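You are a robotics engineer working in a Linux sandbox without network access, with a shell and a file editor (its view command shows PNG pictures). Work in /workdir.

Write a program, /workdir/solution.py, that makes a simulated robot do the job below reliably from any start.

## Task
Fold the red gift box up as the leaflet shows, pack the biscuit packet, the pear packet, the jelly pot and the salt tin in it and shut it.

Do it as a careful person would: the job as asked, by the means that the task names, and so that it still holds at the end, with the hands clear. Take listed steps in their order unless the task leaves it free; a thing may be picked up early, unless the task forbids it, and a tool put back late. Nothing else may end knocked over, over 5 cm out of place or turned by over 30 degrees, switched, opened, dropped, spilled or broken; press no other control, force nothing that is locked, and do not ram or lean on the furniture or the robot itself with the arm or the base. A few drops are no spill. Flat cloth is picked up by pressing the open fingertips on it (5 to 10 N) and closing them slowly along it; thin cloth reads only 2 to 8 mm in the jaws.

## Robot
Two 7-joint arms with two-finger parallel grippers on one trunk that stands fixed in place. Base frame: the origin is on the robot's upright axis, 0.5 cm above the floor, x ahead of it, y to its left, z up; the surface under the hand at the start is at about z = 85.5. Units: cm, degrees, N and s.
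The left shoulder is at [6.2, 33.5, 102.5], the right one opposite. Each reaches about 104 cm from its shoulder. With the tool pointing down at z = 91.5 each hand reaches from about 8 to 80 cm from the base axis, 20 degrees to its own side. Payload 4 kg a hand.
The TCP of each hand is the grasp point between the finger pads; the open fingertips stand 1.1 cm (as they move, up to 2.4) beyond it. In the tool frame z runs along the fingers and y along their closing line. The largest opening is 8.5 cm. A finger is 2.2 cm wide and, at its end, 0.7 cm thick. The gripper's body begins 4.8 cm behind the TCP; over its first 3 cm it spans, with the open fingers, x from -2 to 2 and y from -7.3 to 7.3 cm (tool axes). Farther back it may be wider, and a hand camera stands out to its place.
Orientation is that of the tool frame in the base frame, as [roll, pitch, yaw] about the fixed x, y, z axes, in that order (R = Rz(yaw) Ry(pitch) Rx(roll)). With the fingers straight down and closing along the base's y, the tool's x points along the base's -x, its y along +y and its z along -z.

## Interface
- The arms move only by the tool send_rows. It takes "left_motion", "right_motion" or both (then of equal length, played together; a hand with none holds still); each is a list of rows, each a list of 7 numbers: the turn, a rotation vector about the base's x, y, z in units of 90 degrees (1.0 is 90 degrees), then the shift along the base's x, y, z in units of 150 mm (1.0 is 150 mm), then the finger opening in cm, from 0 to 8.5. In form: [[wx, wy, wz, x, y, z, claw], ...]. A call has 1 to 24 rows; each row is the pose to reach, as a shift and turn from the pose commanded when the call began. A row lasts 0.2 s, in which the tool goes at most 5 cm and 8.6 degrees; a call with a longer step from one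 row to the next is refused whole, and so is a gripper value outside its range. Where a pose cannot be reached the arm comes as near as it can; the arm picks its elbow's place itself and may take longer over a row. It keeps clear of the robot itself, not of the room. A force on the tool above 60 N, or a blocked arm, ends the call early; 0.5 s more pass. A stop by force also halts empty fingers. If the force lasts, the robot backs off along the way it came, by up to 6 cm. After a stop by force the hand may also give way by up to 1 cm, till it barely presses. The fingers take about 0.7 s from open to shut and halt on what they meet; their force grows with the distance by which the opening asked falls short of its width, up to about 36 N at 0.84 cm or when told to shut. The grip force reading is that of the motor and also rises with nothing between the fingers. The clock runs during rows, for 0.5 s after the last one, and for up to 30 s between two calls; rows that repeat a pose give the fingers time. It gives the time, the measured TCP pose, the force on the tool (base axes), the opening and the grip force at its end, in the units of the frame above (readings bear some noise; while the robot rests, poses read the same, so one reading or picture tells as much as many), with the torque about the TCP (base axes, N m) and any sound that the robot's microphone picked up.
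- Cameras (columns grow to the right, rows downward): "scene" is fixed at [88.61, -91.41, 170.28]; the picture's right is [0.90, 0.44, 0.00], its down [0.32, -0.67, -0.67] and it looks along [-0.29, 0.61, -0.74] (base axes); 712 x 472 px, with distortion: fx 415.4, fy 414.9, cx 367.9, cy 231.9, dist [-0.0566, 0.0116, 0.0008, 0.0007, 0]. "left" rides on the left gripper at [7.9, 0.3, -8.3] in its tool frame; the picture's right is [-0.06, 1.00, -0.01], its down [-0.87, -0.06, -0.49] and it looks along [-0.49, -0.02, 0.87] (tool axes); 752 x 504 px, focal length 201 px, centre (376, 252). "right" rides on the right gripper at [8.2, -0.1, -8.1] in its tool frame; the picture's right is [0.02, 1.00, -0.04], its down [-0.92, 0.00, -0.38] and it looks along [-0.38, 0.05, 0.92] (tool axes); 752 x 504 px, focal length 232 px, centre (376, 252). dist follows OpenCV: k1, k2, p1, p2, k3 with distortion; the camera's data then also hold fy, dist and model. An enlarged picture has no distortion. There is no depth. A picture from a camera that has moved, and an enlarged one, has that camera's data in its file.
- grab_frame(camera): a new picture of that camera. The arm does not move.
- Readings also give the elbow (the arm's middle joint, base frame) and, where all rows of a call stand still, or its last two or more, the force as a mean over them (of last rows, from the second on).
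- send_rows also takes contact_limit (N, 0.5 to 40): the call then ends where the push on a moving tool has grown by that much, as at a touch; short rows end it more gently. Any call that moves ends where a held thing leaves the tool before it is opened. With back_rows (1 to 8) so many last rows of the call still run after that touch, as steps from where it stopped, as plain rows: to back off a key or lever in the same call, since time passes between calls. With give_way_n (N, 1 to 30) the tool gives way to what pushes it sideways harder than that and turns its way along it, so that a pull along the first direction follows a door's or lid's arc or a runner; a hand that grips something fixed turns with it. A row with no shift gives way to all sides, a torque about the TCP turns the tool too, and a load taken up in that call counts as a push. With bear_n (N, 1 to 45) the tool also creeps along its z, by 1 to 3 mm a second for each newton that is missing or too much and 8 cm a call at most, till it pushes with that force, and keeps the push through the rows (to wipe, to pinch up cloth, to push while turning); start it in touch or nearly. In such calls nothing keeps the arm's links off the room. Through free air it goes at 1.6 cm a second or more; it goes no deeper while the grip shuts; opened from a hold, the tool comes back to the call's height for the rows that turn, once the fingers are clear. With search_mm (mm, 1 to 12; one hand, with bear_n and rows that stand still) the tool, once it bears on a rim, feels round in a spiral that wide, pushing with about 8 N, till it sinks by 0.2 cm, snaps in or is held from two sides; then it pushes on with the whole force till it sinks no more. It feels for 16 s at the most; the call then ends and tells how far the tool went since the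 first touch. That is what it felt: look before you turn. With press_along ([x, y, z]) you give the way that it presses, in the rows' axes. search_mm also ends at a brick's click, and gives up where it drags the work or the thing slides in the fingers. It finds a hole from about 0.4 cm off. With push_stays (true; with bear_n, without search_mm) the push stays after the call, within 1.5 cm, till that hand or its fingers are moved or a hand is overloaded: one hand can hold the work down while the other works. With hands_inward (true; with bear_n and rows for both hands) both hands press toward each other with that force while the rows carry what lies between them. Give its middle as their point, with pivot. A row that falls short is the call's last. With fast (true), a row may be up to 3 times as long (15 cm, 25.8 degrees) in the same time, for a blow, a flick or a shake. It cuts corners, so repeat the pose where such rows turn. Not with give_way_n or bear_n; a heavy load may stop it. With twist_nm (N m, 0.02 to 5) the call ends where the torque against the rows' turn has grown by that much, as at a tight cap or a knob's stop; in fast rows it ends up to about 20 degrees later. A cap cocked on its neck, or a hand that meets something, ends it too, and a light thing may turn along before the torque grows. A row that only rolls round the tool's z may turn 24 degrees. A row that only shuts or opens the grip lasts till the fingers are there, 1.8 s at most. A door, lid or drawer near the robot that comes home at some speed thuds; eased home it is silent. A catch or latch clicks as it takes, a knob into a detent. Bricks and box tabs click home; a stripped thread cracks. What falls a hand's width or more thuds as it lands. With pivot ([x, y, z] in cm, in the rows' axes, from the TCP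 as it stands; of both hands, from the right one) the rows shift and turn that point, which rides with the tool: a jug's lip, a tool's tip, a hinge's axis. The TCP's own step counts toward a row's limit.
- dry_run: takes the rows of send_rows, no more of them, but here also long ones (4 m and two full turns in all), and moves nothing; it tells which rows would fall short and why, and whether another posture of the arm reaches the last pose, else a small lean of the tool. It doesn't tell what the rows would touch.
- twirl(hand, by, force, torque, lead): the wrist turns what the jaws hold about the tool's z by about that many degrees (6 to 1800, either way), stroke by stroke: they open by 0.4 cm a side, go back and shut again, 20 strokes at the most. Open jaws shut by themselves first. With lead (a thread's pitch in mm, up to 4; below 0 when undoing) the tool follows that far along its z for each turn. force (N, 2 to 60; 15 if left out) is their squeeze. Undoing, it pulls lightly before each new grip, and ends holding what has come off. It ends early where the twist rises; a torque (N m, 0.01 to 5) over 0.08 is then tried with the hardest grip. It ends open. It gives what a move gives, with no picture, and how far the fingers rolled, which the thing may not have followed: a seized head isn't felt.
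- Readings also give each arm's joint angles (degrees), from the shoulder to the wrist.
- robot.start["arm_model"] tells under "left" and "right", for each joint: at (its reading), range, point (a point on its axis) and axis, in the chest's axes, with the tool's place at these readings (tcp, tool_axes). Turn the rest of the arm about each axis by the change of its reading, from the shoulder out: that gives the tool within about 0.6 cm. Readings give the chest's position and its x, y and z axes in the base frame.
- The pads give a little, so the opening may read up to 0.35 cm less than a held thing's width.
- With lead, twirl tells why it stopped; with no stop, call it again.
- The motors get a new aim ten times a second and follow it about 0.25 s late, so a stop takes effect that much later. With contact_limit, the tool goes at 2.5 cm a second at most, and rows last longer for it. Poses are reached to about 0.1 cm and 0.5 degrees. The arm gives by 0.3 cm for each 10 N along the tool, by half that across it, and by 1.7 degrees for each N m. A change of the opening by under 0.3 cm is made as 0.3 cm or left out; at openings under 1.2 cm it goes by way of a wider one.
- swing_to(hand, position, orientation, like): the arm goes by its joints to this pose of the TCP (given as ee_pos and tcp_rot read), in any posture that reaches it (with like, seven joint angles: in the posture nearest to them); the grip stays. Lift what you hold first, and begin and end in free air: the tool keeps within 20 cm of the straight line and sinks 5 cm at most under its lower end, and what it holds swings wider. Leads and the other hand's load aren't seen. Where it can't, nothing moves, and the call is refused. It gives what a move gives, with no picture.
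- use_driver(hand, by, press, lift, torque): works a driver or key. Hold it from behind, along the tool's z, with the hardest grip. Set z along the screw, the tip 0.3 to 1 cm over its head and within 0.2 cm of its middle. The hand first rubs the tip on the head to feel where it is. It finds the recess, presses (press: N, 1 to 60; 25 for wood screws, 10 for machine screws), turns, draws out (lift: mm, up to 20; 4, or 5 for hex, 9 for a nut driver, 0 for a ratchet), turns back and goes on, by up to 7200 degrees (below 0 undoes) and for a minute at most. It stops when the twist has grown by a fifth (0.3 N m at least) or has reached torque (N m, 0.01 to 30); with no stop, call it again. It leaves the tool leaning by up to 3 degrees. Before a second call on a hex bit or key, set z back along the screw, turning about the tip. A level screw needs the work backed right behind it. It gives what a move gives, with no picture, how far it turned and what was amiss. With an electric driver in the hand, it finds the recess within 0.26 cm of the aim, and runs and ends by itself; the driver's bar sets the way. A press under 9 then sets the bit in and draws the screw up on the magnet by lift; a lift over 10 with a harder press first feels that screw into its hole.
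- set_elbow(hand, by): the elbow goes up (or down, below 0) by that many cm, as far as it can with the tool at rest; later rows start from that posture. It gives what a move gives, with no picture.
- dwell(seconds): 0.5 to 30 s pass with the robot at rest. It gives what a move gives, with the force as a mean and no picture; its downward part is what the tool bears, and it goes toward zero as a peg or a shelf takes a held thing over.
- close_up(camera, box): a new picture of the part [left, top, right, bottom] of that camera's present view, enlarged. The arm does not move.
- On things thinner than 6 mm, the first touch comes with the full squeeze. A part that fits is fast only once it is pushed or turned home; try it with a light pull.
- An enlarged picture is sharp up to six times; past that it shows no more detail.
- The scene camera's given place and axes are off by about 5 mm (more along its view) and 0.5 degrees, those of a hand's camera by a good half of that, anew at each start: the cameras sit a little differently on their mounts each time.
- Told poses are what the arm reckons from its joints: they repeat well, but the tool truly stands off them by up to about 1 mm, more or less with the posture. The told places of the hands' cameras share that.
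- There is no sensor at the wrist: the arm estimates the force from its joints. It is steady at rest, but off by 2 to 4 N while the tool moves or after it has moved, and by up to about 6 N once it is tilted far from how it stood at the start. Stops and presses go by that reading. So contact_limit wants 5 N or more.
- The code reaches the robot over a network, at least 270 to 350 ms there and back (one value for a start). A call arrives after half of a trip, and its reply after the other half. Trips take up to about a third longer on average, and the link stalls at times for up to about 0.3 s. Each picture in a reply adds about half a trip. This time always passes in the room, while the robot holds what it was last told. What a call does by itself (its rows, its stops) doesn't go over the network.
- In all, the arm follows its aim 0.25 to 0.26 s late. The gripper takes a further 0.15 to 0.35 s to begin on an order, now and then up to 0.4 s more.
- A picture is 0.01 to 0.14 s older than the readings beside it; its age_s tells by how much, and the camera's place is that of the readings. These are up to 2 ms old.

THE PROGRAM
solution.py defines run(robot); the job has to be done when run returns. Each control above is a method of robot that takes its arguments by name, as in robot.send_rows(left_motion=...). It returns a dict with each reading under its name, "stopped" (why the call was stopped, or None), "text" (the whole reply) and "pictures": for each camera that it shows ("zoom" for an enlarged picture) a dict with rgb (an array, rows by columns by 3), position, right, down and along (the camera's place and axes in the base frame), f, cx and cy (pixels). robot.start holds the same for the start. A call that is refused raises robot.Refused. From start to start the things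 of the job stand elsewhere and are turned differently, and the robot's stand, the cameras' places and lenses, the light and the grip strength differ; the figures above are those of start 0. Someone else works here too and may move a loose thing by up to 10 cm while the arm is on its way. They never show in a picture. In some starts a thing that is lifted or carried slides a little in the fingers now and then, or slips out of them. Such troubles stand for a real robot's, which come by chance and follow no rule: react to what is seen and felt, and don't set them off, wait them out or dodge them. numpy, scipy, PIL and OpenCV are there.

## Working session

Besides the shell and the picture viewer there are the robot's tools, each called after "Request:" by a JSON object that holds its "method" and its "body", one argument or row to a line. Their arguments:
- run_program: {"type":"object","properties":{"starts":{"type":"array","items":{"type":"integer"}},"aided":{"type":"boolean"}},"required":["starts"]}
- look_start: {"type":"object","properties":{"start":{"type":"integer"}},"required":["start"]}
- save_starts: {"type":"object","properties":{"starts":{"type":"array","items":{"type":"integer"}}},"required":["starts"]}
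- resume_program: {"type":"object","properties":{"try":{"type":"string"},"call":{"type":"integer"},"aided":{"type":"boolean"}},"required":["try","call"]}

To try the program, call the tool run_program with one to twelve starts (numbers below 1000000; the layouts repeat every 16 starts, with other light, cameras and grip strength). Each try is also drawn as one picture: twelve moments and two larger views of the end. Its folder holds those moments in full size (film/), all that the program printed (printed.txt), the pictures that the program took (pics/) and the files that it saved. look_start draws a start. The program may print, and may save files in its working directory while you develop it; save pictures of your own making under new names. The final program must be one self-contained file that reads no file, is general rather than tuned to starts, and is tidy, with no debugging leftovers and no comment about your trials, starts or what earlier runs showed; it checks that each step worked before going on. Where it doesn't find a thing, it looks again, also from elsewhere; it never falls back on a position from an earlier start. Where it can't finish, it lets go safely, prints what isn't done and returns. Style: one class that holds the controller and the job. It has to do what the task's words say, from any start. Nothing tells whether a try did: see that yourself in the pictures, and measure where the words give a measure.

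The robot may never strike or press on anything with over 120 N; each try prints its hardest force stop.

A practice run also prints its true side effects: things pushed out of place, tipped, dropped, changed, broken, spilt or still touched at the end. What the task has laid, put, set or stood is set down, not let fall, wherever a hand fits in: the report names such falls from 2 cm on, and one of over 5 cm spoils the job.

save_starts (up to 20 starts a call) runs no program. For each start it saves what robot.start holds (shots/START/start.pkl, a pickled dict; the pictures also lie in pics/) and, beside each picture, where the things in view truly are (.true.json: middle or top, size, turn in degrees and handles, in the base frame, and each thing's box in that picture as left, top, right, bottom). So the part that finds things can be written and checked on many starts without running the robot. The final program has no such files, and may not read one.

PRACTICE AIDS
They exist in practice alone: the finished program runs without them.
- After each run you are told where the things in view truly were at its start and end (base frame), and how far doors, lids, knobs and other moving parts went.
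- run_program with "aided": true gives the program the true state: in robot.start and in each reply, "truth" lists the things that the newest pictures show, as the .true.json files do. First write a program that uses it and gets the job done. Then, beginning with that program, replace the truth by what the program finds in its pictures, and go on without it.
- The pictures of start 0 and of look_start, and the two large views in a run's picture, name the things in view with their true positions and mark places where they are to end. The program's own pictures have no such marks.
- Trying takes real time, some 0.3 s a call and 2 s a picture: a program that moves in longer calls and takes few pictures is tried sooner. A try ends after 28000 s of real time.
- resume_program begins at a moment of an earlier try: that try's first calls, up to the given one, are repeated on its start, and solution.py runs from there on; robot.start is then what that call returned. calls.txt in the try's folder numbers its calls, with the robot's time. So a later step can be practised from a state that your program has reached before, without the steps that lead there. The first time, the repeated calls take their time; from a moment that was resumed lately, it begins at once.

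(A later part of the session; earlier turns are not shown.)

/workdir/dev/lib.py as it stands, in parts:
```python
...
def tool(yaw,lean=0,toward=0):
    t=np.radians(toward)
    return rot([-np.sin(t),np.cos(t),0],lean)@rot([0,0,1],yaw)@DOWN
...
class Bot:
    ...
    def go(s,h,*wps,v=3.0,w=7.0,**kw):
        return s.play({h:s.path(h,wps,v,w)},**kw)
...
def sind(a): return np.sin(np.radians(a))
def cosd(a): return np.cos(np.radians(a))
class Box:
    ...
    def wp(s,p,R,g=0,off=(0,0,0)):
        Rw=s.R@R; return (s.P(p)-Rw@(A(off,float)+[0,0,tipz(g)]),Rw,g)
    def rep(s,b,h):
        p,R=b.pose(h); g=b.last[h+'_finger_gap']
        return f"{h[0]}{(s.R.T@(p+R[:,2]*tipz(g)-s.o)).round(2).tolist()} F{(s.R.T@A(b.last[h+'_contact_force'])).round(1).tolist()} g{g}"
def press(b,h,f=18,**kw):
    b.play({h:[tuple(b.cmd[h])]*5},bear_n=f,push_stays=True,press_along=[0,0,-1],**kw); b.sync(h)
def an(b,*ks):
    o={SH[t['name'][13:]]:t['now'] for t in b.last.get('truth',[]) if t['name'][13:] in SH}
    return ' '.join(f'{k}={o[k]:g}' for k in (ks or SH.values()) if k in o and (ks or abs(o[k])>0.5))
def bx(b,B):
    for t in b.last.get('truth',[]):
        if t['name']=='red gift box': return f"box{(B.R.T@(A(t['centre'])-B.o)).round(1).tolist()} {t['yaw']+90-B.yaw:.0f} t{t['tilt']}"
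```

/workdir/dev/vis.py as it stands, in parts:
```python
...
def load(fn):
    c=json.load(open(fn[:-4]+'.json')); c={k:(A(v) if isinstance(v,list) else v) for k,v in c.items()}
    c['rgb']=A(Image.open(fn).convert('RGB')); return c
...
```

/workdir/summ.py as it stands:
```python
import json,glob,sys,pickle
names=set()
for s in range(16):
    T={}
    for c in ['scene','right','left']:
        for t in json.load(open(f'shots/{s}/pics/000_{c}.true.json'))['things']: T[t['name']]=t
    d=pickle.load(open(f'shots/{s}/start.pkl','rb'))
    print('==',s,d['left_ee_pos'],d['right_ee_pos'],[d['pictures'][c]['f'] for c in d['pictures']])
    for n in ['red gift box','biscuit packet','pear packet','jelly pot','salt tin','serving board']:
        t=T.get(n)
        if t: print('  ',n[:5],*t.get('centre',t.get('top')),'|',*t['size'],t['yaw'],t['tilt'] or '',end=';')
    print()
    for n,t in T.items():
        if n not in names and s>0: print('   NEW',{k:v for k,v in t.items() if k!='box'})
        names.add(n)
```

Request:
{"method": "resume_program", "body": {
  "try": "017_start0",
  "call": 25,
  "aided": true
}}

```text
start 0: the program ran to its end; ended at 255 s after 50 calls; force stops 0; side effects: gift box is still touched; gift box front is still touched; picture: runs/018_start0/film.png
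truly, at the start (base frame, cm): red gift box middle [51.0, -11.0, 85.6], turned -90.0 degrees; biscuit packet middle [57.9, 25.7, 88.0], turned 13.0 degrees; red gift box inside top [51.4, -11.0, 85.7], turned -90.0 degrees; pear packet middle [58.0, 16.9, 87.9], turned 37.0 degrees; jelly pot middle [49.5, 16.2, 88.5], turned 45.0 degrees; salt tin middle [47.8, 25.2, 88.0], turned 12.0 degrees; red gift box front wall middle [42.0, -11.0, 85.6], turned to 0.0 degrees (shut 90.0, open 0.0); red gift box left front ear middle [42.2, 1.6, 85.6], turned to -0.0 degrees (shut 90.0, open 0.0); red gift box right front ear middle [42.1, -23.5, 85.6], turned to -0.0 degrees (shut 90.0, open 0.0); red gift box left outer wall middle [51.1, 2.0, 85.6], turned to 0.0 degrees (shut 90.0, open 0.0); red gift box right outer wall middle [50.9, -24.0, 85.6], turned to 0.0 degrees (shut 90.0, open 0.0); red gift box left wall top middle [51.1, 5.1, 85.6], turned to 0.0 degrees (shut 90.0, open 0.0); red gift box right wall top middle [50.9, -27.1, 85.6], turned to 0.0 degrees (shut 90.0, open 0.0); red gift box left inner wall middle [51.1, 8.2, 85.6], turned to 0.0 degrees (shut 90.0, open 0.0); red gift box back wall middle [60.0, -11.1, 85.6], turned to -0.0 degrees (shut 90.0, open 0.0); red gift box right inner wall middle [50.9, -30.2, 85.6], turned to 0.0 degrees (shut 90.0, open 0.0)
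truly, at the end (base frame, cm): red gift box middle [51.5, -8.5, 85.6], turned -92.0 degrees; biscuit packet middle [57.9, 25.8, 88.0], turned 13.0 degrees; red gift box inside top [51.9, -8.5, 85.7], turned -92.0 degrees; pear packet middle [58.0, 17.0, 87.9], turned 37.0 degrees; jelly pot middle [49.5, 16.3, 88.5], turned 45.0 degrees; salt tin middle [47.8, 25.3, 88.0], turned 12.0 degrees; red gift box back wall middle [60.5, -8.8, 85.6], turned to 0.0 degrees (shut 90.0, open 0.0); red gift box front wall middle [47.4, -8.3, 87.7], turned to 132.1 degrees (shut 90.0, open 0.0); red gift box right front ear middle [45.6, -20.2, 88.8], turned to -37.9 degrees (shut 90.0, open 0.0); red gift box right outer wall middle [51.1, -21.5, 85.6], turned to 0.0 degrees (shut 90.0, open 0.0); red gift box left back ear middle [60.9, 3.7, 85.6], turned to 0.1 degrees (shut 90.0, open 0.0); red gift box left outer wall middle [52.0, 4.5, 85.6], turned to 0.0 degrees (shut 90.0, open 0.0); red gift box right wall top middle [50.9, -24.6, 85.6], turned to -0.0 degrees (shut 90.0, open 0.0); red gift box left front ear middle [46.5, 3.7, 88.8], turned to -37.9 degrees (shut 90.0, open 0.0); red gift box left wall top middle [52.1, 7.6, 85.6], turned to -0.0 degrees (shut 90.0, open 0.0); red gift box lid middle [69.4, -9.1, 85.6], turned to -0.0 degrees (shut 90.0, open 0.0)
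truly, parts that move: red gift box front wall turns from 90 (shut) to 0 (open) degrees: 0 at the start, 0 to 163 on the way, 132.1 at the end; red gift box left front ear turns from 90 (shut) to 0 (open) degrees: -0 at the start, -74.6 to -0 on the way, -37.9 at the end; red gift box right front ear turns from 90 (shut) to 0 (open) degrees: -0 at the start, -74.6 to -0 on the way, -37.9 at the end; red gift box left outer wall turns from 90 (shut) to 0 (open) degrees: 0 at the start, 0 to 0 on the way, 0 at the end; red gift box right outer wall turns from 90 (shut) to 0 (open) degrees: 0 at the start, 0 to 0.1 on the way, 0 at the end; red gift box left wall top turns from 90 (shut) to 0 (open) degrees: 0 at the start, 0 to 0 on the way, -0 at the end; red gift box right wall top turns from 90 (shut) to 0 (open) degrees: 0 at the start, 0 to 0 on the way, -0 at the end; red gift box left inner wall turns from 90 (shut) to 0 (open) degrees: 0 at the start, 0 to 0 on the way, 0 at the end
r[-12.96, -2.62, 0.33] F[-7.7, -1.5, 1.2] g0.0 FW=15.4
r[-11.21, -2.57, 1.5] F[-1.6, -1.4, 0.6] g0.0 FW=36.7
45 r[-10.28, -2.54, 2.65] F[-1.8, -0.9, -2.3] g0.0FW=51.4 -> r[-11.33, -2.54, 1.03] F[0.3, 0.2, -0.6] g0.0FW=33.3 FW=33.5
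60 r[-9.34, -2.56, 3.32] F[-1.9, -2.1, -1.3] g0.0FW=63.5 -> r[-11.15, -2.55, 1.4] F[-0.7, -0.2, 0.6] g0.0FW=36.9 FW=36.7
75 r[-8.28, -2.57, 3.78] F[-4.2, -1.0, -0.9] g0.0FW=78.6 -> r[-11.01, -2.55, 1.68] F[0.7, 0.0, 0.6] g0.0FW=40.9 FW=40.9
90 r[-7.09, -2.56, 3.94] F[-2.7, -1.0, 1.0] g0.0FW=94.3 -> r[-10.51, -2.56, 2.34] F[0.6, -0.3, -0.3] g0.0FW=49.8 FW=49.8
105 r[-5.98, -2.55, 3.98] F[-2.6, -0.7, 1.5] g0.0FW=109.9 -> r[-10.22, -2.55, 2.67] F[0.3, -0.7, 0.3] g0.0FW=59.6 FW=59.6
120 r[-5.0, -2.53, 3.88] F[-1.4, 1.2, 2.4] g0.0FW=123.9 -> r[-9.67, -2.52, 3.13] F[-0.2, -1.2, 0.8] g0.0FW=68.4 FW=68.4
135 r[-4.12, -2.58, 3.23] F[-2.5, -0.9, 0.8] g0.0FW=138.1 LFE=-1.7 RFE=-1.7 -> r[-9.31, -2.54, 3.31] F[-0.2, -1.7, 0.7] g0.0FW=77.5 LFE=-1.3 RFE=-1.3 FW=77.5 LFE=-1.3 RFE=-1.3
150 r[-3.46, -2.55, 2.46] F[-5.4, -0.8, 5.4] g0.0FW=150.3 LFE=-27.7 RFE=-27.7 -> r[-8.58, -2.52, 3.69] F[0.3, 0.1, 0.1] g0.0FW=85.4 LFE=-11.1 RFE=-11.1 FW=85.4 LFE=-11.1 RFE=-11.1
165 r[-3.06, -2.59, 1.5] F[-5.3, -2.1, 9.6] g0.0FW=163 LFE=-74.6 RFE=-74.6 -> r[-8.2, -2.55, 3.81] F[0.3, 0.2, 0.8] g0.0FW=93.3 LFE=-37.9 RFE=-37.9 FW=93.3 LFE=-37.9 RFE=-37.9
```

```bash
cd /workdir && ls && cat dev/lib.py && cat dev/e1.py && cat last && ls dev runs 2>/dev/null | head -60
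```

```text
dev
last
pics
runs
shots
solution.py
start0
summ.py
import numpy as np, cv2, time
from scipy.spatial.transform import Rotation as Rot, Slerp
A=np.array
def unit(v):
    v=A(v,float); return v/np.linalg.norm(v)
def frame(z,y):
    z=unit(z); y=A(y,float); y=unit(y-z*(y@z)); return np.column_stack([np.cross(y,z),y,z])
def rot(axis,deg): return Rot.from_rotvec(unit(axis)*np.radians(deg)).as_matrix()
DOWN=np.diag([1.,-1,-1])
def tool(yaw,lean=0,toward=0):
    t=np.radians(toward)
    return rot([-np.sin(t),np.cos(t),0],lean)@rot([0,0,1],yaw)@DOWN
def split(h,p,R):
    up=-R[:,2]; ax=np.cross([0,0,1],up); n=np.linalg.norm(ax)
    lean=ax/max(n,1e-9)*np.arctan2(n,up[2])
    x=Rot.from_rotvec(-lean).apply(R[:,0])
    w=p+30*up
    az=np.degrees(np.arctan2(w[1]-(33.5 if h=='left' else -33.5),w[0]-6))
    yaw=(np.degrees(np.arctan2(x[1],x[0]))-az+180)%360-180+az
    return lean,yaw
def join(lean,yaw): return Rot.from_rotvec(lean).as_matrix()@rot([0,0,1],yaw)@DOWN
class Bot:
    def __init__(s,robot):
        s.r=robot; s.last=robot.start; s.cmd={}
        for h in ('left','right'):
            p,R=s.pose(h); s.cmd[h]=[p,R,min(8.5,s.last[h+'_finger_gap'])]
    def pose(s,h):
        return A(s.last[h+'_ee_pos'],float),Rot.from_euler('xyz',s.last[h+'_tcp_rot'],degrees=True).as_matrix()
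    def sync(s,h):
        s.cmd[h][:2]=s.pose(h)
    def path(s,h,wps,v=3.0,w=7.0):
        p0,R0,g0=s.cmd[h]; out=[]
        for wp in wps:
            p,R,g=(list(wp)+[None,None])[:3]
            p=p0 if p is None else A(p,float); R=R0 if R is None else R; g=g0 if g is None else g
            l0,y0=split(h,p0,R0); l1,y1=split(h,p,R)
            n=max(1,int(np.ceil(max(np.linalg.norm(p-p0)/v,(np.degrees(np.linalg.norm(l1-l0))+abs(y1-y0))/w))))
            for i in range(1,n+1):
                t=i/n; out.append((p0+(p-p0)*t,join(l0+(l1-l0)*t,y0+(y1-y0)*t),g))
            p0,R0,g0=p,R,g
        return out
    def rows(s,h,poses):
        p0,R0,_=s.cmd[h]
        return [[float(x) for x in (*(Rot.from_matrix(R@R0.T).as_rotvec()/(np.pi/2)),*((p-p0)/15),g)] for p,R,g in poses]
    def play(s,paths,**kw):
        n=max(len(p) for p in paths.values())
        paths={h:p+[p[-1]]*(n-len(p)) for h,p in paths.items()}
        for i in range(0,n,24):
            s.last=s.r.send_rows(**{h+'_motion':s.rows(h,p[i:i+24]) for h,p in paths.items()},**kw)
            for h,p in paths.items(): s.cmd[h]=list(p[i:i+24][-1])
            for l in s.last['text'].split('\n'):
                if not l.startswith(('left_','right_','clock','chest')) and 'joints allow' not in l: print('  !',l[:150])
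            if s.last['stopped']:
                for h in paths: s.sync(h)
                return False
        return True
    def go(s,h,*wps,v=3.0,w=7.0,**kw):
        return s.play({h:s.path(h,wps,v,w)},**kw)
    def show(s,tag='',hs=('left','right')):
        for h in hs:
            p,R=s.pose(h)
            print(tag,h,'p',p,'err',np.round(p-s.cmd[h][0],2),'rerr',round(np.degrees(Rot.from_matrix(R@s.cmd[h][1].T).magnitude()),1),'F',s.last[h+'_contact_force'],'gap',s.last[h+'_finger_gap'],s.last[h+'_gripper_force'],'q',s.last[h+'_joint angles'])
SH={'front wall':'FW','back wall':'BW','left front ear':'LFE','right front ear':'RFE','left back ear':'LBE','right back ear':'RBE','left outer wall':'LO','right outer wall':'RO','left wall top':'LT','right wall top':'RT','left inner wall':'LI','right inner wall':'RI','lid':'LID','tuck flap':'TF','left lid wing':'LW','right lid wing':'RW'}
def tr(r,tag=''):
    o={};bx=''
    for t in r.get('truth',[]):
        if t['name']=='red gift box': bx=(t['centre'],t['yaw'],t['tilt'])
        elif t['name'][13:] in SH: o[SH[t['name'][13:]]]=t['now']
    print(tag,bx,' '.join(f'{k}={o[k]:g}' for k in SH.values() if k in o))
def fo(b,h): return f"{h[0]} {b.last[h+'_ee_pos']} F{b.last[h+'_contact_force']}"
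def tipz(g): return -3.27+np.sqrt(5.7**2-(g/2-0.55)**2)
def sind(a): return np.sin(np.radians(a))
def cosd(a): return np.cos(np.radians(a))
class Box:
    def __init__(s,x,y,yaw,z): s.o=A([x,y,z]); s.R=rot([0,0,1],yaw); s.yaw=yaw
    def P(s,p): return s.o+s.R@A(p,float)
    def wp(s,p,R,g=0,off=(0,0,0)):
        Rw=s.R@R; return (s.P(p)-Rw@(A(off,float)+[0,0,tipz(g)]),Rw,g)
    def rep(s,b,h):
        p,R=b.pose(h); g=b.last[h+'_finger_gap']
        return f"{h[0]}{(s.R.T@(p+R[:,2]*tipz(g)-s.o)).round(2).tolist()} F{(s.R.T@A(b.last[h+'_contact_force'])).round(1).tolist()} g{g}"
def press(b,h,f=18,**kw):
    b.play({h:[tuple(b.cmd[h])]*5},bear_n=f,push_stays=True,press_along=[0,0,-1],**kw); b.sync(h)
def an(b,*ks):
    o={SH[t['name'][13:]]:t['now'] for t in b.last.get('truth',[]) if t['name'][13:] in SH}
    return ' '.join(f'{k}={o[k]:g}' for k in (ks or SH.values()) if k in o and (ks or abs(o[k])>0.5))
def bx(b,B):
    for t in b.last.get('truth',[]):
        if t['name']=='red gift box': return f"box{(B.R.T@(A(t['centre'])-B.o)).round(1).tolist()} {t['yaw']+90-B.yaw:.0f} t{t['tilt']}"
def run(robot):
    b=Bot(robot); B=Box(51.6,-11.4,0,85.5); h='right'
    v=-7; R=tool(180,30,180); o=(-1.1,0,0)
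    b.go('left',B.wp([3,-5,3],tool(90,30,90)),B.wp([4.5,5,3],tool(90,30,90)),B.wp([4.5,5,1],tool(90,30,90))); press(b,'left',25)
    v=-2.5
    b.go(h,B.wp([-14,v,3],R,0,o),B.wp([-13,v,1.2],R,0,o))
    R=tool(180,15,180)
    b.go(h,B.wp([-12.3,v,0.62],R,0,o),B.wp([-11.4,v,0.62],R,0,o),v=0.5); print(B.rep(b,h),an(b))
    b.go(h,B.wp([-11.0,v,1.5],tool(180,22,180),0,o),B.wp([-10.3,v,2],tool(180,30,180),0,o),v=0.5); print(B.rep(b,h),an(b))
    R=tool(180,30,180)
    for a in (45,60,75,90,105,120,135,150,165):
        a0=max(25,a-50); r=4.5
        arc=lambda a:B.wp([-6.1-r*cosd(a),v,r*sind(a)],R if a<95 else tool(180,max(0,125-a),180),0,o)
        b.go(h,*[arc(x) for x in range(a0,a+1,5)],v=1); b.last=robot.dwell(seconds=0.6); s=B.rep(b,h)+an(b)
        b.go(h,*[arc(x) for x in range(a,max(10,a//2-15),-5)][:-1],v=1); s+=' -> '+B.rep(b,h)+an(b)
        b.last=robot.dwell(seconds=10); print(a,s,an(b))
        b.go(h,*[arc(x) for x in range(max(20,a//2-10),max(25,a-35)+1,5)],v=1)
#!/bin/bash
ls -d /workdir/runs/* | tail -${1:-1} | head -1
dev:
e1.py
fit0.py
lib.py
vis.py

runs:
002_start0
003_start0
004_start0
005_start0
006_start0
007_start0
008_start0
009_start0
010_start0
011_start0
012_start0
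013_start0
014_start0
015_start0
016_start0
017_start0
018_start0
```

View /workdir/start0/pics/000_scene.png

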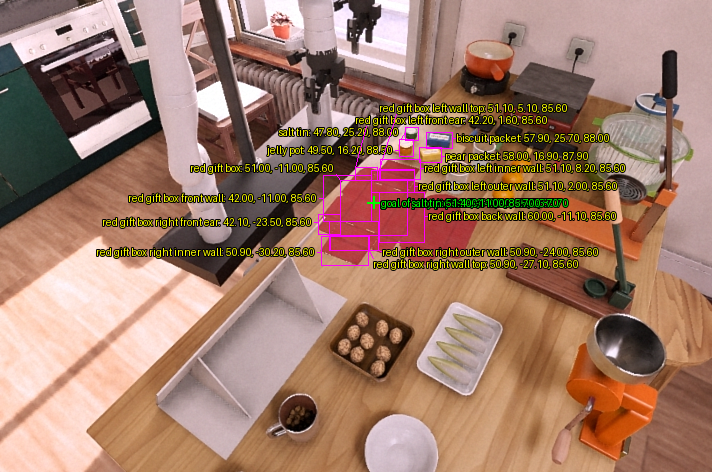

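View /workdir/shots/0/pics/000_right.png

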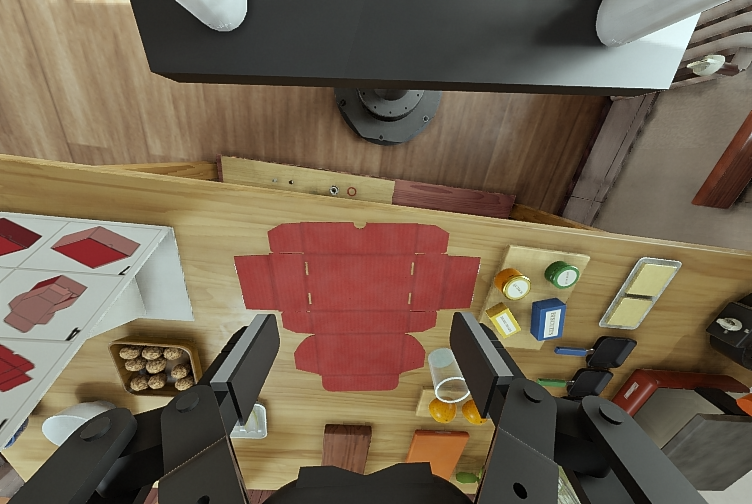

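```bash
cd /workdir && python3 -c "
import json
for t in json.load(open('shots/0/pics/000_right.true.json')) if isinstance(json.load(open('shots/0/pics/000_right.true.json')),list) else json.load(open('shots/0/pics/000_right.true.json')).get('things'): print(t)
" | cut -c1-600; ls pics; python3 summ.py | cut -c1-260
```

```text
{'name': 'red gift box', 'centre': [51.0, -11.0, 85.6], 'size': [20.1, 12.2, 0.2], 'yaw': -90.0, 'tilt': 0, 'foot_top_z': [85.5, 85.7], 'box': [303, 254, 416, 311]}
{'name': 'biscuit packet', 'centre': [57.9, 25.7, 88.0], 'size': [7.9, 4.8, 2.5], 'yaw': 13.0, 'tilt': 0, 'foot_top_z': [86.8, 89.3], 'box': [530, 298, 567, 341]}
{'name': 'red gift box inside', 'top': [51.4, -11.0, 85.7], 'size': [16.2, 9.6], 'yaw': -90.0}
{'name': 'pear packet', 'centre': [58.0, 16.9, 87.9], 'size': [6.5, 3.7, 2.3], 'yaw': 37.0, 'tilt': 0, 'foot_top_z': [86.8, 89.0], 'box': [485, 302, 521, 339]}
{'name': 'jelly pot', 'centre': [49.5, 16.2, 88.5], 'size': [4.8, 4.8, 3.4], 'yaw': 45.0, 'tilt': 0, 'foot_top_z': [86.8, 90.2], 'box': [494, 268, 531, 300]}
{'name': 'salt tin', 'centre': [47.8, 25.2, 88.0], 'size': [4.5, 4.5, 2.5], 'yaw': 12.0, 'tilt': 0, 'foot_top_z': [86.8, 89.3], 'box': [544, 261, 580, 289]}
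{'name': 'red gift box front wall', 'centre': [42.0, -11.0, 85.6], 'moves': 'turns', 'axis': [0.0, 1.0, 0.0], 'pivot': [44.9, -11.0, 85.6], 'now': 0.0, 'shut_open': [90.0, 0.0], 'box': [300, 222, 418, 255]}
{'name': 'red gift box left front ear', 'centre': [42.2, 1.6, 85.6], 'handles': [[42.6, 3.8, 85.6]], 'moves': 'turns', 'axis': [1.0, 0.0, 0.0], 'pivot': [42.0, -1.1, 85.6], 'now': -0.0, 'shut_open': [90.0, 0.0], 'box': [415, 224, 450, 254]}
{'name': 'red gift box right front ear', 'centre': [42.1, -23.5, 85.6], 'handles': [[42.5, -25.7, 85.6]], 'moves': 'turns', 'axis': [-1.0, 0.0, 0.0], 'pivot': [41.9, -20.8, 85.6], 'now': -0.0, 'shut_open': [90.0, 0.0], 'box': [267, 223, 304, 253]}
{'name': 'red gift box left outer wall', 'centre': [51.1, 2.0, 85.6], 'moves': 'turns', 'axis': [1.0, 0.0, 0.0], 'pivot': [51.0, -0.9, 85.6], 'now': 0.0, 'shut_open': [90.0, 0.0], 'box': [411, 254, 448, 311]}
{'name': 'red gift box right outer wall', 'centre': [50.9, -24.0, 85.6], 'moves': 'turns', 'axis': [-1.0, 0.0, 0.0], 'pivot': [50.9, -21.1, 85.6], 'now': 0.0, 'shut_open': [90.0, 0.0], 'box': [269, 253, 309, 312]}
{'name': 'red gift box left wall top', 'centre': [51.1, 5.1, 85.6], 'moves': 'turns', 'axis': [1.0, 0.0, 0.0], 'pivot': [51.1, 4.9, 85.6], 'now': 0.0, 'shut_open': [90.0, 0.0], 'box': [440, 256, 450, 309]}
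{'name': 'red gift box right wall top', 'centre': [50.9, -27.1, 85.6], 'moves': 'turns', 'axis': [-1.0, 0.0, 0.0], 'pivot': [50.9, -26.9, 85.6], 'now': 0.0, 'shut_open': [90.0, 0.0], 'box': [266, 255, 278, 310]}
{'name': 'red gift box left inner wall', 'centre': [51.1, 8.2, 85.6], 'handles': [[51.1, 10.3, 85.6]], 'moves': 'turns', 'axis': [1.0, 0.0, 0.0], 'pivot': [51.1, 5.3, 85.6], 'now': 0.0, 'shut_open': [90.0, 0.0], 'box': [442, 256, 481, 309]}
{'name': 'red gift box back wall', 'centre': [60.0, -11.1, 85.6], 'moves': 'turns', 'axis': [0.0, -1.0, 0.0], 'pivot': [57.1, -11.0, 85.6], 'now': -0.0, 'shut_open': [90.0, 0.0], 'box': [310, 311, 410, 334]}
{'name': 'red gift box right inner wall', 'centre': [50.9, -30.2, 85.6], 'handles': [[50.9, -32.3, 85.6]], 'moves': 'turns', 'axis': [-1.0, 0.0, 0.0], 'pivot': [50.9, -27.4, 85.6], 'now': 0.0, 'shut_open': [90.0, 0.0], 'box': [234, 255, 276, 310]}
m.png
m_right0.png
m_right1.png
m_right2.png
m_right3.png
m_scene0.png
m_scene1.png
m_scene2.png
m_scene3.png
== 0 [32.35, 19.03, 118.62] [36.28, -9.93, 115.63] [415.4, 231.8, 201.4]
   red g 51.0 -11.0 85.6 | 20.1 12.2 0.2 -90.0 ;   biscu 57.9 25.7 88.0 | 7.9 4.8 2.5 13.0 ;   pear  58.0 16.9 87.9 | 6.5 3.7 2.3 37.0 ;   jelly 49.5 16.2 88.5 | 4.8 4.8 3.4 45.0 ;   salt  47.8 25.2 88.0 | 4.5 4.5 2.5 12.0 ;
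== 1 [41.57, 19.72, 111.66] [35.62, -12.08, 119.09] [596.7, 221.8, 236.8]
   red g 44.8 -17.8 85.6 | 20.1 12.2 0.2 -115.0 ;   biscu 51.8 12.4 88.1 | 7.4 4.4 2.7 -133.0 ;   pear  52.6 23.0 88.0 | 7.1 4.0 2.6 176.0 ;   jelly 42.5 24.2 88.3 | 4.3 4.3 3.1 106.0 ;   salt  41.9 13.4 88.1 | 4.6 4.6 2.6 12.0 ;   servi 49.1 17.2 86.1 | 17.4 
   NEW {'name': 'serving board', 'centre': [49.1, 17.2, 86.1], 'size': [17.4, 22.1, 1.2], 'yaw': -99.0, 'tilt': 0, 'foot_top_z': [85.5, 86.7]}
   NEW {'name': 'juice glass', 'centre': [65.5, 6.4, 89.9], 'size': [6.7, 6.7, 8.7], 'yaw': 45.0, 'tilt': 0, 'foot_top_z': [85.5, 94.2]}
   NEW {'name': 'raclette cheese slice', 'centre': [52.3, 42.4, 86.3], 'corners': [[49.4, 45.9, 86.3], [48.7, 39.5, 86.3], [55.1, 38.9, 86.3], [55.8, 45.3, 86.3]], 'top_z': 86.7}
   NEW {'name': 'cheese plate', 'centre': [48.5, 42.8, 85.9], 'size': [7.9, 17.9, 0.8], 'yaw': 84.0, 'tilt': 0, 'foot_top_z': [85.5, 86.3]}
== 2 [35.22, 13.2, 115.68] [39.58, -23.32, 118.07] [457.6, 240.4, 216.9]
   red g 42.5 -22.0 86.6 | 20.1 12.2 0.2 -99.0 ;   biscu 53.6 4.9 88.9 | 7.6 4.6 2.5 146.0 ;   pear  44.0 7.4 88.9 | 6.9 3.9 2.4 95.0 ;   jelly 54.5 16.2 89.4 | 4.6 4.6 3.4 53.0 ;   salt  47.8 19.2 89.1 | 5.0 5.0 2.8 7.0 ;   servi 50.8 11.2 87.1 | 17.4 22.5 1.
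   NEW {'name': 'red gift box right back ear', 'centre': [49.3, -35.7, 86.6], 'handles': [[48.6, -37.8, 86.6]], 'moves': 'turns', 'axis': [-0.99, 0.16, 0.0], 'pivot': [49.9, -33.1, 86.6], 'now': 0.0, 'shut_open': [90.0, 0.0]}
== 3 [35.12, 13.4, 116.18] [41.44, -19.95, 109.29] [460.5, 214.2, 236.5]
   red g 46.1 -26.4 85.3 | 20.1 12.2 0.2 -127.0 ;   biscu 48.1 15.7 87.7 | 7.6 4.6 2.7 84.0 ;   pear  40.2 18.8 87.7 | 7.3 4.2 2.5 -20.0 ;   jelly 40.8 8.8 88.0 | 4.7 4.7 3.1 2.0 ;   salt  47.2 7.8 87.7 | 4.8 4.8 2.6 45.0 ;
   NEW {'name': 'red gift box left back ear', 'centre': [60.7, -21.7, 85.3], 'handles': [[61.7, -19.7, 85.3]], 'moves': 'turns', 'axis': [0.8, -0.6, 0.0], 'pivot': [59.2, -24.0, 85.3], 'now': 0.0, 'shut_open': [90.0, 0.0]}
== 4 [44.54, 11.52, 106.59] [39.23, -23.86, 114.68] [601.2, 201.3, 208.6]
   red g 57.2 -29.8 85.4 | 20.1 12.2 0.2 -92.0 ;   biscu 62.2 14.5 87.9 | 7.4 4.4 2.7 -105.0 ;   pear  57.5 5.9 87.7 | 6.6 3.8 2.5 65.0 ;   jelly 52.7 18.9 88.1 | 4.4 4.4 3.3 28.0 ;   salt  52.2 7.4 87.7 | 4.7 4.7 2.5 -125.0 ;   servi 57.0 11.2 85.9 | 17.4 21.
== 5 [34.65, 14.61, 117.53] [34.84, -14.25, 118.4] [628.8, 230.3, 194.6]
   red g 49.8 -20.2 86.3 | 20.1 12.2 0.2 -71.0 ;   biscu 54.8 17.4 88.6 | 7.4 4.4 2.5 27.0 ;   pear  52.3 8.9 88.5 | 6.8 3.9 2.3 43.0 ;   jelly 43.6 6.4 88.8 | 4.7 4.7 3.0 179.0 ;   salt  41.1 15.6 88.7 | 4.8 4.8 2.8 34.0 ;   servi 50.2 12.5 86.7 | 15.8 22.5 1
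== 6 [40.49, 36.26, 118.65] [44.79, -10.17, 107.92] [622.6, 198.3, 210.5]
   red g 48.4 -7.6 86.8 | 20.1 12.2 0.2 -86.0 ;   biscu 56.4 29.6 89.2 | 7.8 4.7 2.7 -145.0 ;   pear  54.5 21.5 89.0 | 6.8 3.9 2.3 -22.0 ;   jelly 42.8 23.0 89.5 | 4.2 4.2 3.2 180.0 ;   salt  45.7 29.6 89.3 | 4.7 4.7 2.8 117.0 ;
== 7 [41.6, 35.08, 114.86] [36.38, -9.58, 118.55] [436.1, 201.4, 200.8]
   red g 52.4 -7.1 86.3 | 20.1 12.2 0.2 -86.0 ;   biscu 54.4 29.0 88.6 | 8.0 4.8 2.4 -18.0 ;   pear  57.4 21.7 88.6 | 7.1 4.0 2.3 163.0 ;   jelly 45.0 28.7 88.9 | 4.3 4.3 3.0 -169.0 ;   salt  46.9 21.4 88.7 | 5.2 5.2 2.5 -116.0 ;   servi 51.1 24.2 86.8 | 15.7 
   NEW {'name': 'raclette pan', 'centre': [59.2, 45.5, 87.3], 'size': [8.4, 18.1, 2.2], 'yaw': 3.0, 'tilt': 0, 'foot_top_z': [86.2, 88.4], 'handles': [[59.5, 40.0, 87.8]]}
== 8 [43.08, 16.01, 111.19] [41.05, -20.75, 109.83] [579.2, 239.2, 199.1]
   red g 48.5 -25.3 86.4 | 20.1 12.2 0.2 -78.0 ;   biscu 52.4 16.2 88.9 | 7.0 4.2 2.7 -85.0 ;   pear  47.9 9.3 88.6 | 6.9 3.9 2.3 -4.0 ;   jelly 39.1 12.5 89.1 | 4.3 4.3 3.1 19.0 ;   salt  42.2 20.6 88.8 | 4.9 4.9 2.6 -7.0 ;   servi 48.0 14.4 86.9 | 16.6 22.6 
== 9 [33.64, 16.88, 118.31] [41.56, -19.82, 115.66] [641.4, 210.4, 221.1]
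   red g 52.1 -17.2 85.9 | 20.1 12.2 0.2 -95.0 ;   biscu 54.0 11.8 88.3 | 7.1 4.2 2.6 -38.0 ;   pear  62.5 14.0 88.2 | 6.8 3.9 2.4 -149.0 ;   jelly 60.0 21.8 88.7 | 4.5 4.5 3.3 1.0 ;   salt  51.2 24.5 88.2 | 4.9 4.9 2.4 -26.0 ;
== 10 [42.93, 16.56, 113.44] [35.87, -11.27, 115.07] [496.3, 201.2, 220.0]
   red g 49.6 -19.5 86.0 | 20.1 12.2 0.2 -122.0 ;   biscu 55.8 22.8 88.3 | 7.3 4.4 2.4 -122.0 ;   pear  52.1 14.1 88.3 | 6.5 3.7 2.5 145.0 ;   jelly 46.6 22.7 88.7 | 4.4 4.4 3.3 173.0 ;   salt  44.6 16.8 88.4 | 4.7 4.7 2.7 17.0 ;   servi 49.5 19.5 86.5 | 17.2 
== 11 [36.15, 10.15, 118.67] [39.19, -24.12, 112.02] [553.9, 230.0, 214.2]
   red g 48.5 -30.5 86.4 | 20.1 12.2 0.2 -67.0 ;   biscu 47.3 15.3 89.0 | 7.3 4.4 2.8 -75.0 ;   pear  49.0 7.6 88.8 | 7.3 4.2 2.5 12.0 ;   jelly 37.2 15.0 89.2 | 4.6 4.6 3.3 94.0 ;   salt  37.3 3.6 88.9 | 4.9 4.9 2.6 -84.0 ;   servi 42.5 11.2 87.0 | 17.1 21.7 
== 12 [40.6, 21.56, 111.1] [42.44, -17.83, 113.03] [500.4, 211.7, 235.6]
   red g 46.3 -19.7 86.2 | 20.1 12.2 0.2 -86.0 ;   biscu 40.4 19.9 88.7 | 7.0 4.2 2.8 139.0 ;   pear  40.0 10.1 88.4 | 7.4 4.2 2.3 7.0 ;   jelly 48.8 9.9 89.0 | 4.2 4.2 3.4 89.0 ;   salt  49.5 17.2 88.7 | 4.5 4.5 2.8 173.0 ;   servi 44.6 14.1 86.7 | 17.4 21.8 
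== 13 [35.75, 11.78, 114.77] [39.56, -23.45, 112.57] [450.2, 198.6, 226.0]
   red g 52.7 -26.4 85.4 | 20.1 12.2 0.2 -99.0 ;   biscu 61.4 11.3 87.8 | 8.1 4.9 2.5 -118.0 ;   pear  63.5 2.0 87.7 | 7.0 4.0 2.3 163.0 ;   jelly 54.2 9.9 88.2 | 4.2 4.2 3.3 -23.0 ;   salt  55.0 4.0 87.9 | 4.9 4.9 2.7 -147.0 ;
== 14 [44.86, 10.08, 107.85] [45.88, -29.06, 110.04] [419.7, 197.0, 209.4]
   red g 54.8 -33.6 86.7 | 20.1 12.2 0.2 -114.0 ;   biscu 51.1 11.8 89.0 | 7.5 4.5 2.4 42.0 ;   pear  57.1 8.6 89.1 | 7.5 4.3 2.6 -123.0 ;   jelly 53.1 -0.1 89.5 | 4.8 4.8 3.3 -129.0 ;   salt  45.0 1.3 89.2 | 5.2 5.2 2.7 -50.0 ;   servi 51.9 4.6 87.2 | 15.9 21
== 15 [37.34, 26.85, 120.32] [36.85, -7.42, 113.04] [635.1, 243.2, 229.5]
   red g 57.9 -8.7 86.6 | 20.1 12.2 0.2 -84.0 ;   biscu 63.3 31.3 89.0 | 7.2 4.3 2.6 -157.0 ;   pear  60.6 23.4 88.9 | 6.6 3.8 2.4 138.0 ;   jelly 51.2 27.3 89.4 | 4.6 4.6 3.3 54.0 ;   salt  53.5 35.8 89.1 | 4.8 4.8 2.8 -86.0 ;   servi 57.1 28.8 87.1 | 17.4 20
```

```bash
cd /workdir && python3 -c "import mujoco" ; cat > dev/e2.py <<'EOF'
def run(robot):
    b=Bot(robot); B=Box(50.96,-11.06,-0.2,85.5); h='right'
    def st(t=''): print(t,B.rep(b,h),an(b),bx(b,B))
    RL=tool(90,30,90)
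    R=tool(180,15,-90); o=(-1.1,0,0)
    b.go(h,B.wp([-13,-8,20],R,0,o))
    b.go('left',B.wp([4,6,12],RL),B.wp([4,6,1],RL)); press(b,'left',30)
    v=5.5; dz=0.7*sind(15)-0.05
    b.go(h,B.wp([-12.6,v,3],R,0,o)); b.go(h,B.wp([-12.6,v,dz],R,0,o),v=1); st('down')
    r=5.83
    b.go(h,B.wp([-6.1-r+1.2,v,dz],R,0,o),v=0.4); st('pre')
    b.go(h,*[B.wp([-6.1-r*cosd(a)+1.2*min(1,(60-a)/40),v,dz+r*sind(a)],R,0,o) for a in range(3,37,3)],v=1); st('lift')
    b.go(h,B.wp([-8,v,3.4],R,0,o),B.wp([-7.8,-1,3.4],R,0,o),v=1); st('shift')
    R=tool(180,15,-120)
    b.go(h,B.wp([-2.9,-1,3.4],R,0,o),v=1); st('over')
    b.go(h,B.wp([-9.5,-1,3.4],R,0,o),v=2); st('back')
    # right front ear
    R=tool(180)
    def ear(e,a=4.3,hh=2.5,phi=80):
        n=1.2
        al=a*sind(e)-n*cosd(e); vv=9.85+a*cosd(e)+n*sind(e)
        return B.wp([-6.1-hh*cosd(phi)+al*sind(phi),-vv,2.5],R)
    b.go(h,ear(-20)); b.go(h,*[ear(e) for e in range(-10,131,10)]); st('ear')
    b.go(h,*[ear(e) for e in range(120,49,-15)]); st('ear back')
    # right back ear
    R=tool(90); o=(1.1,0,0)
    R=tool(-90); o=(-1.1,0,0); r=5.72; u=8.2
    b.go(h,B.wp([0,-17,9],tool(180)),B.wp([u,-16.2,5],R,0,o),w=8); b.go(h,B.wp([u,-16.2,-0.05],R,0,o),v=1); st('down')
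    b.go(h,B.wp([u,-9.85-r+0.6,-0.05],R,0,o),v=0.4); st('pre')
    b.go(h,*[B.wp([u,-9.85-r*cosd(a)+0.6*min(1,(60-a)/40),-0.05+r*sind(a)],R,0,o) for a in range(3,37,3)],v=1); st('lift')
    b.go(h,B.wp([u,-6.7,3.3],tool(-90,15,-90),0,o),v=1); st('over')
    b.go(h,B.wp([u,-12,3.3],R,0,o),B.wp([u,-12,8],R,0,o),v=2); st('back')
    robot.grab_frame(camera='scene')
EOF
cat dev/lib.py dev/e2.py > solution.py
```

```text
(no output)
```

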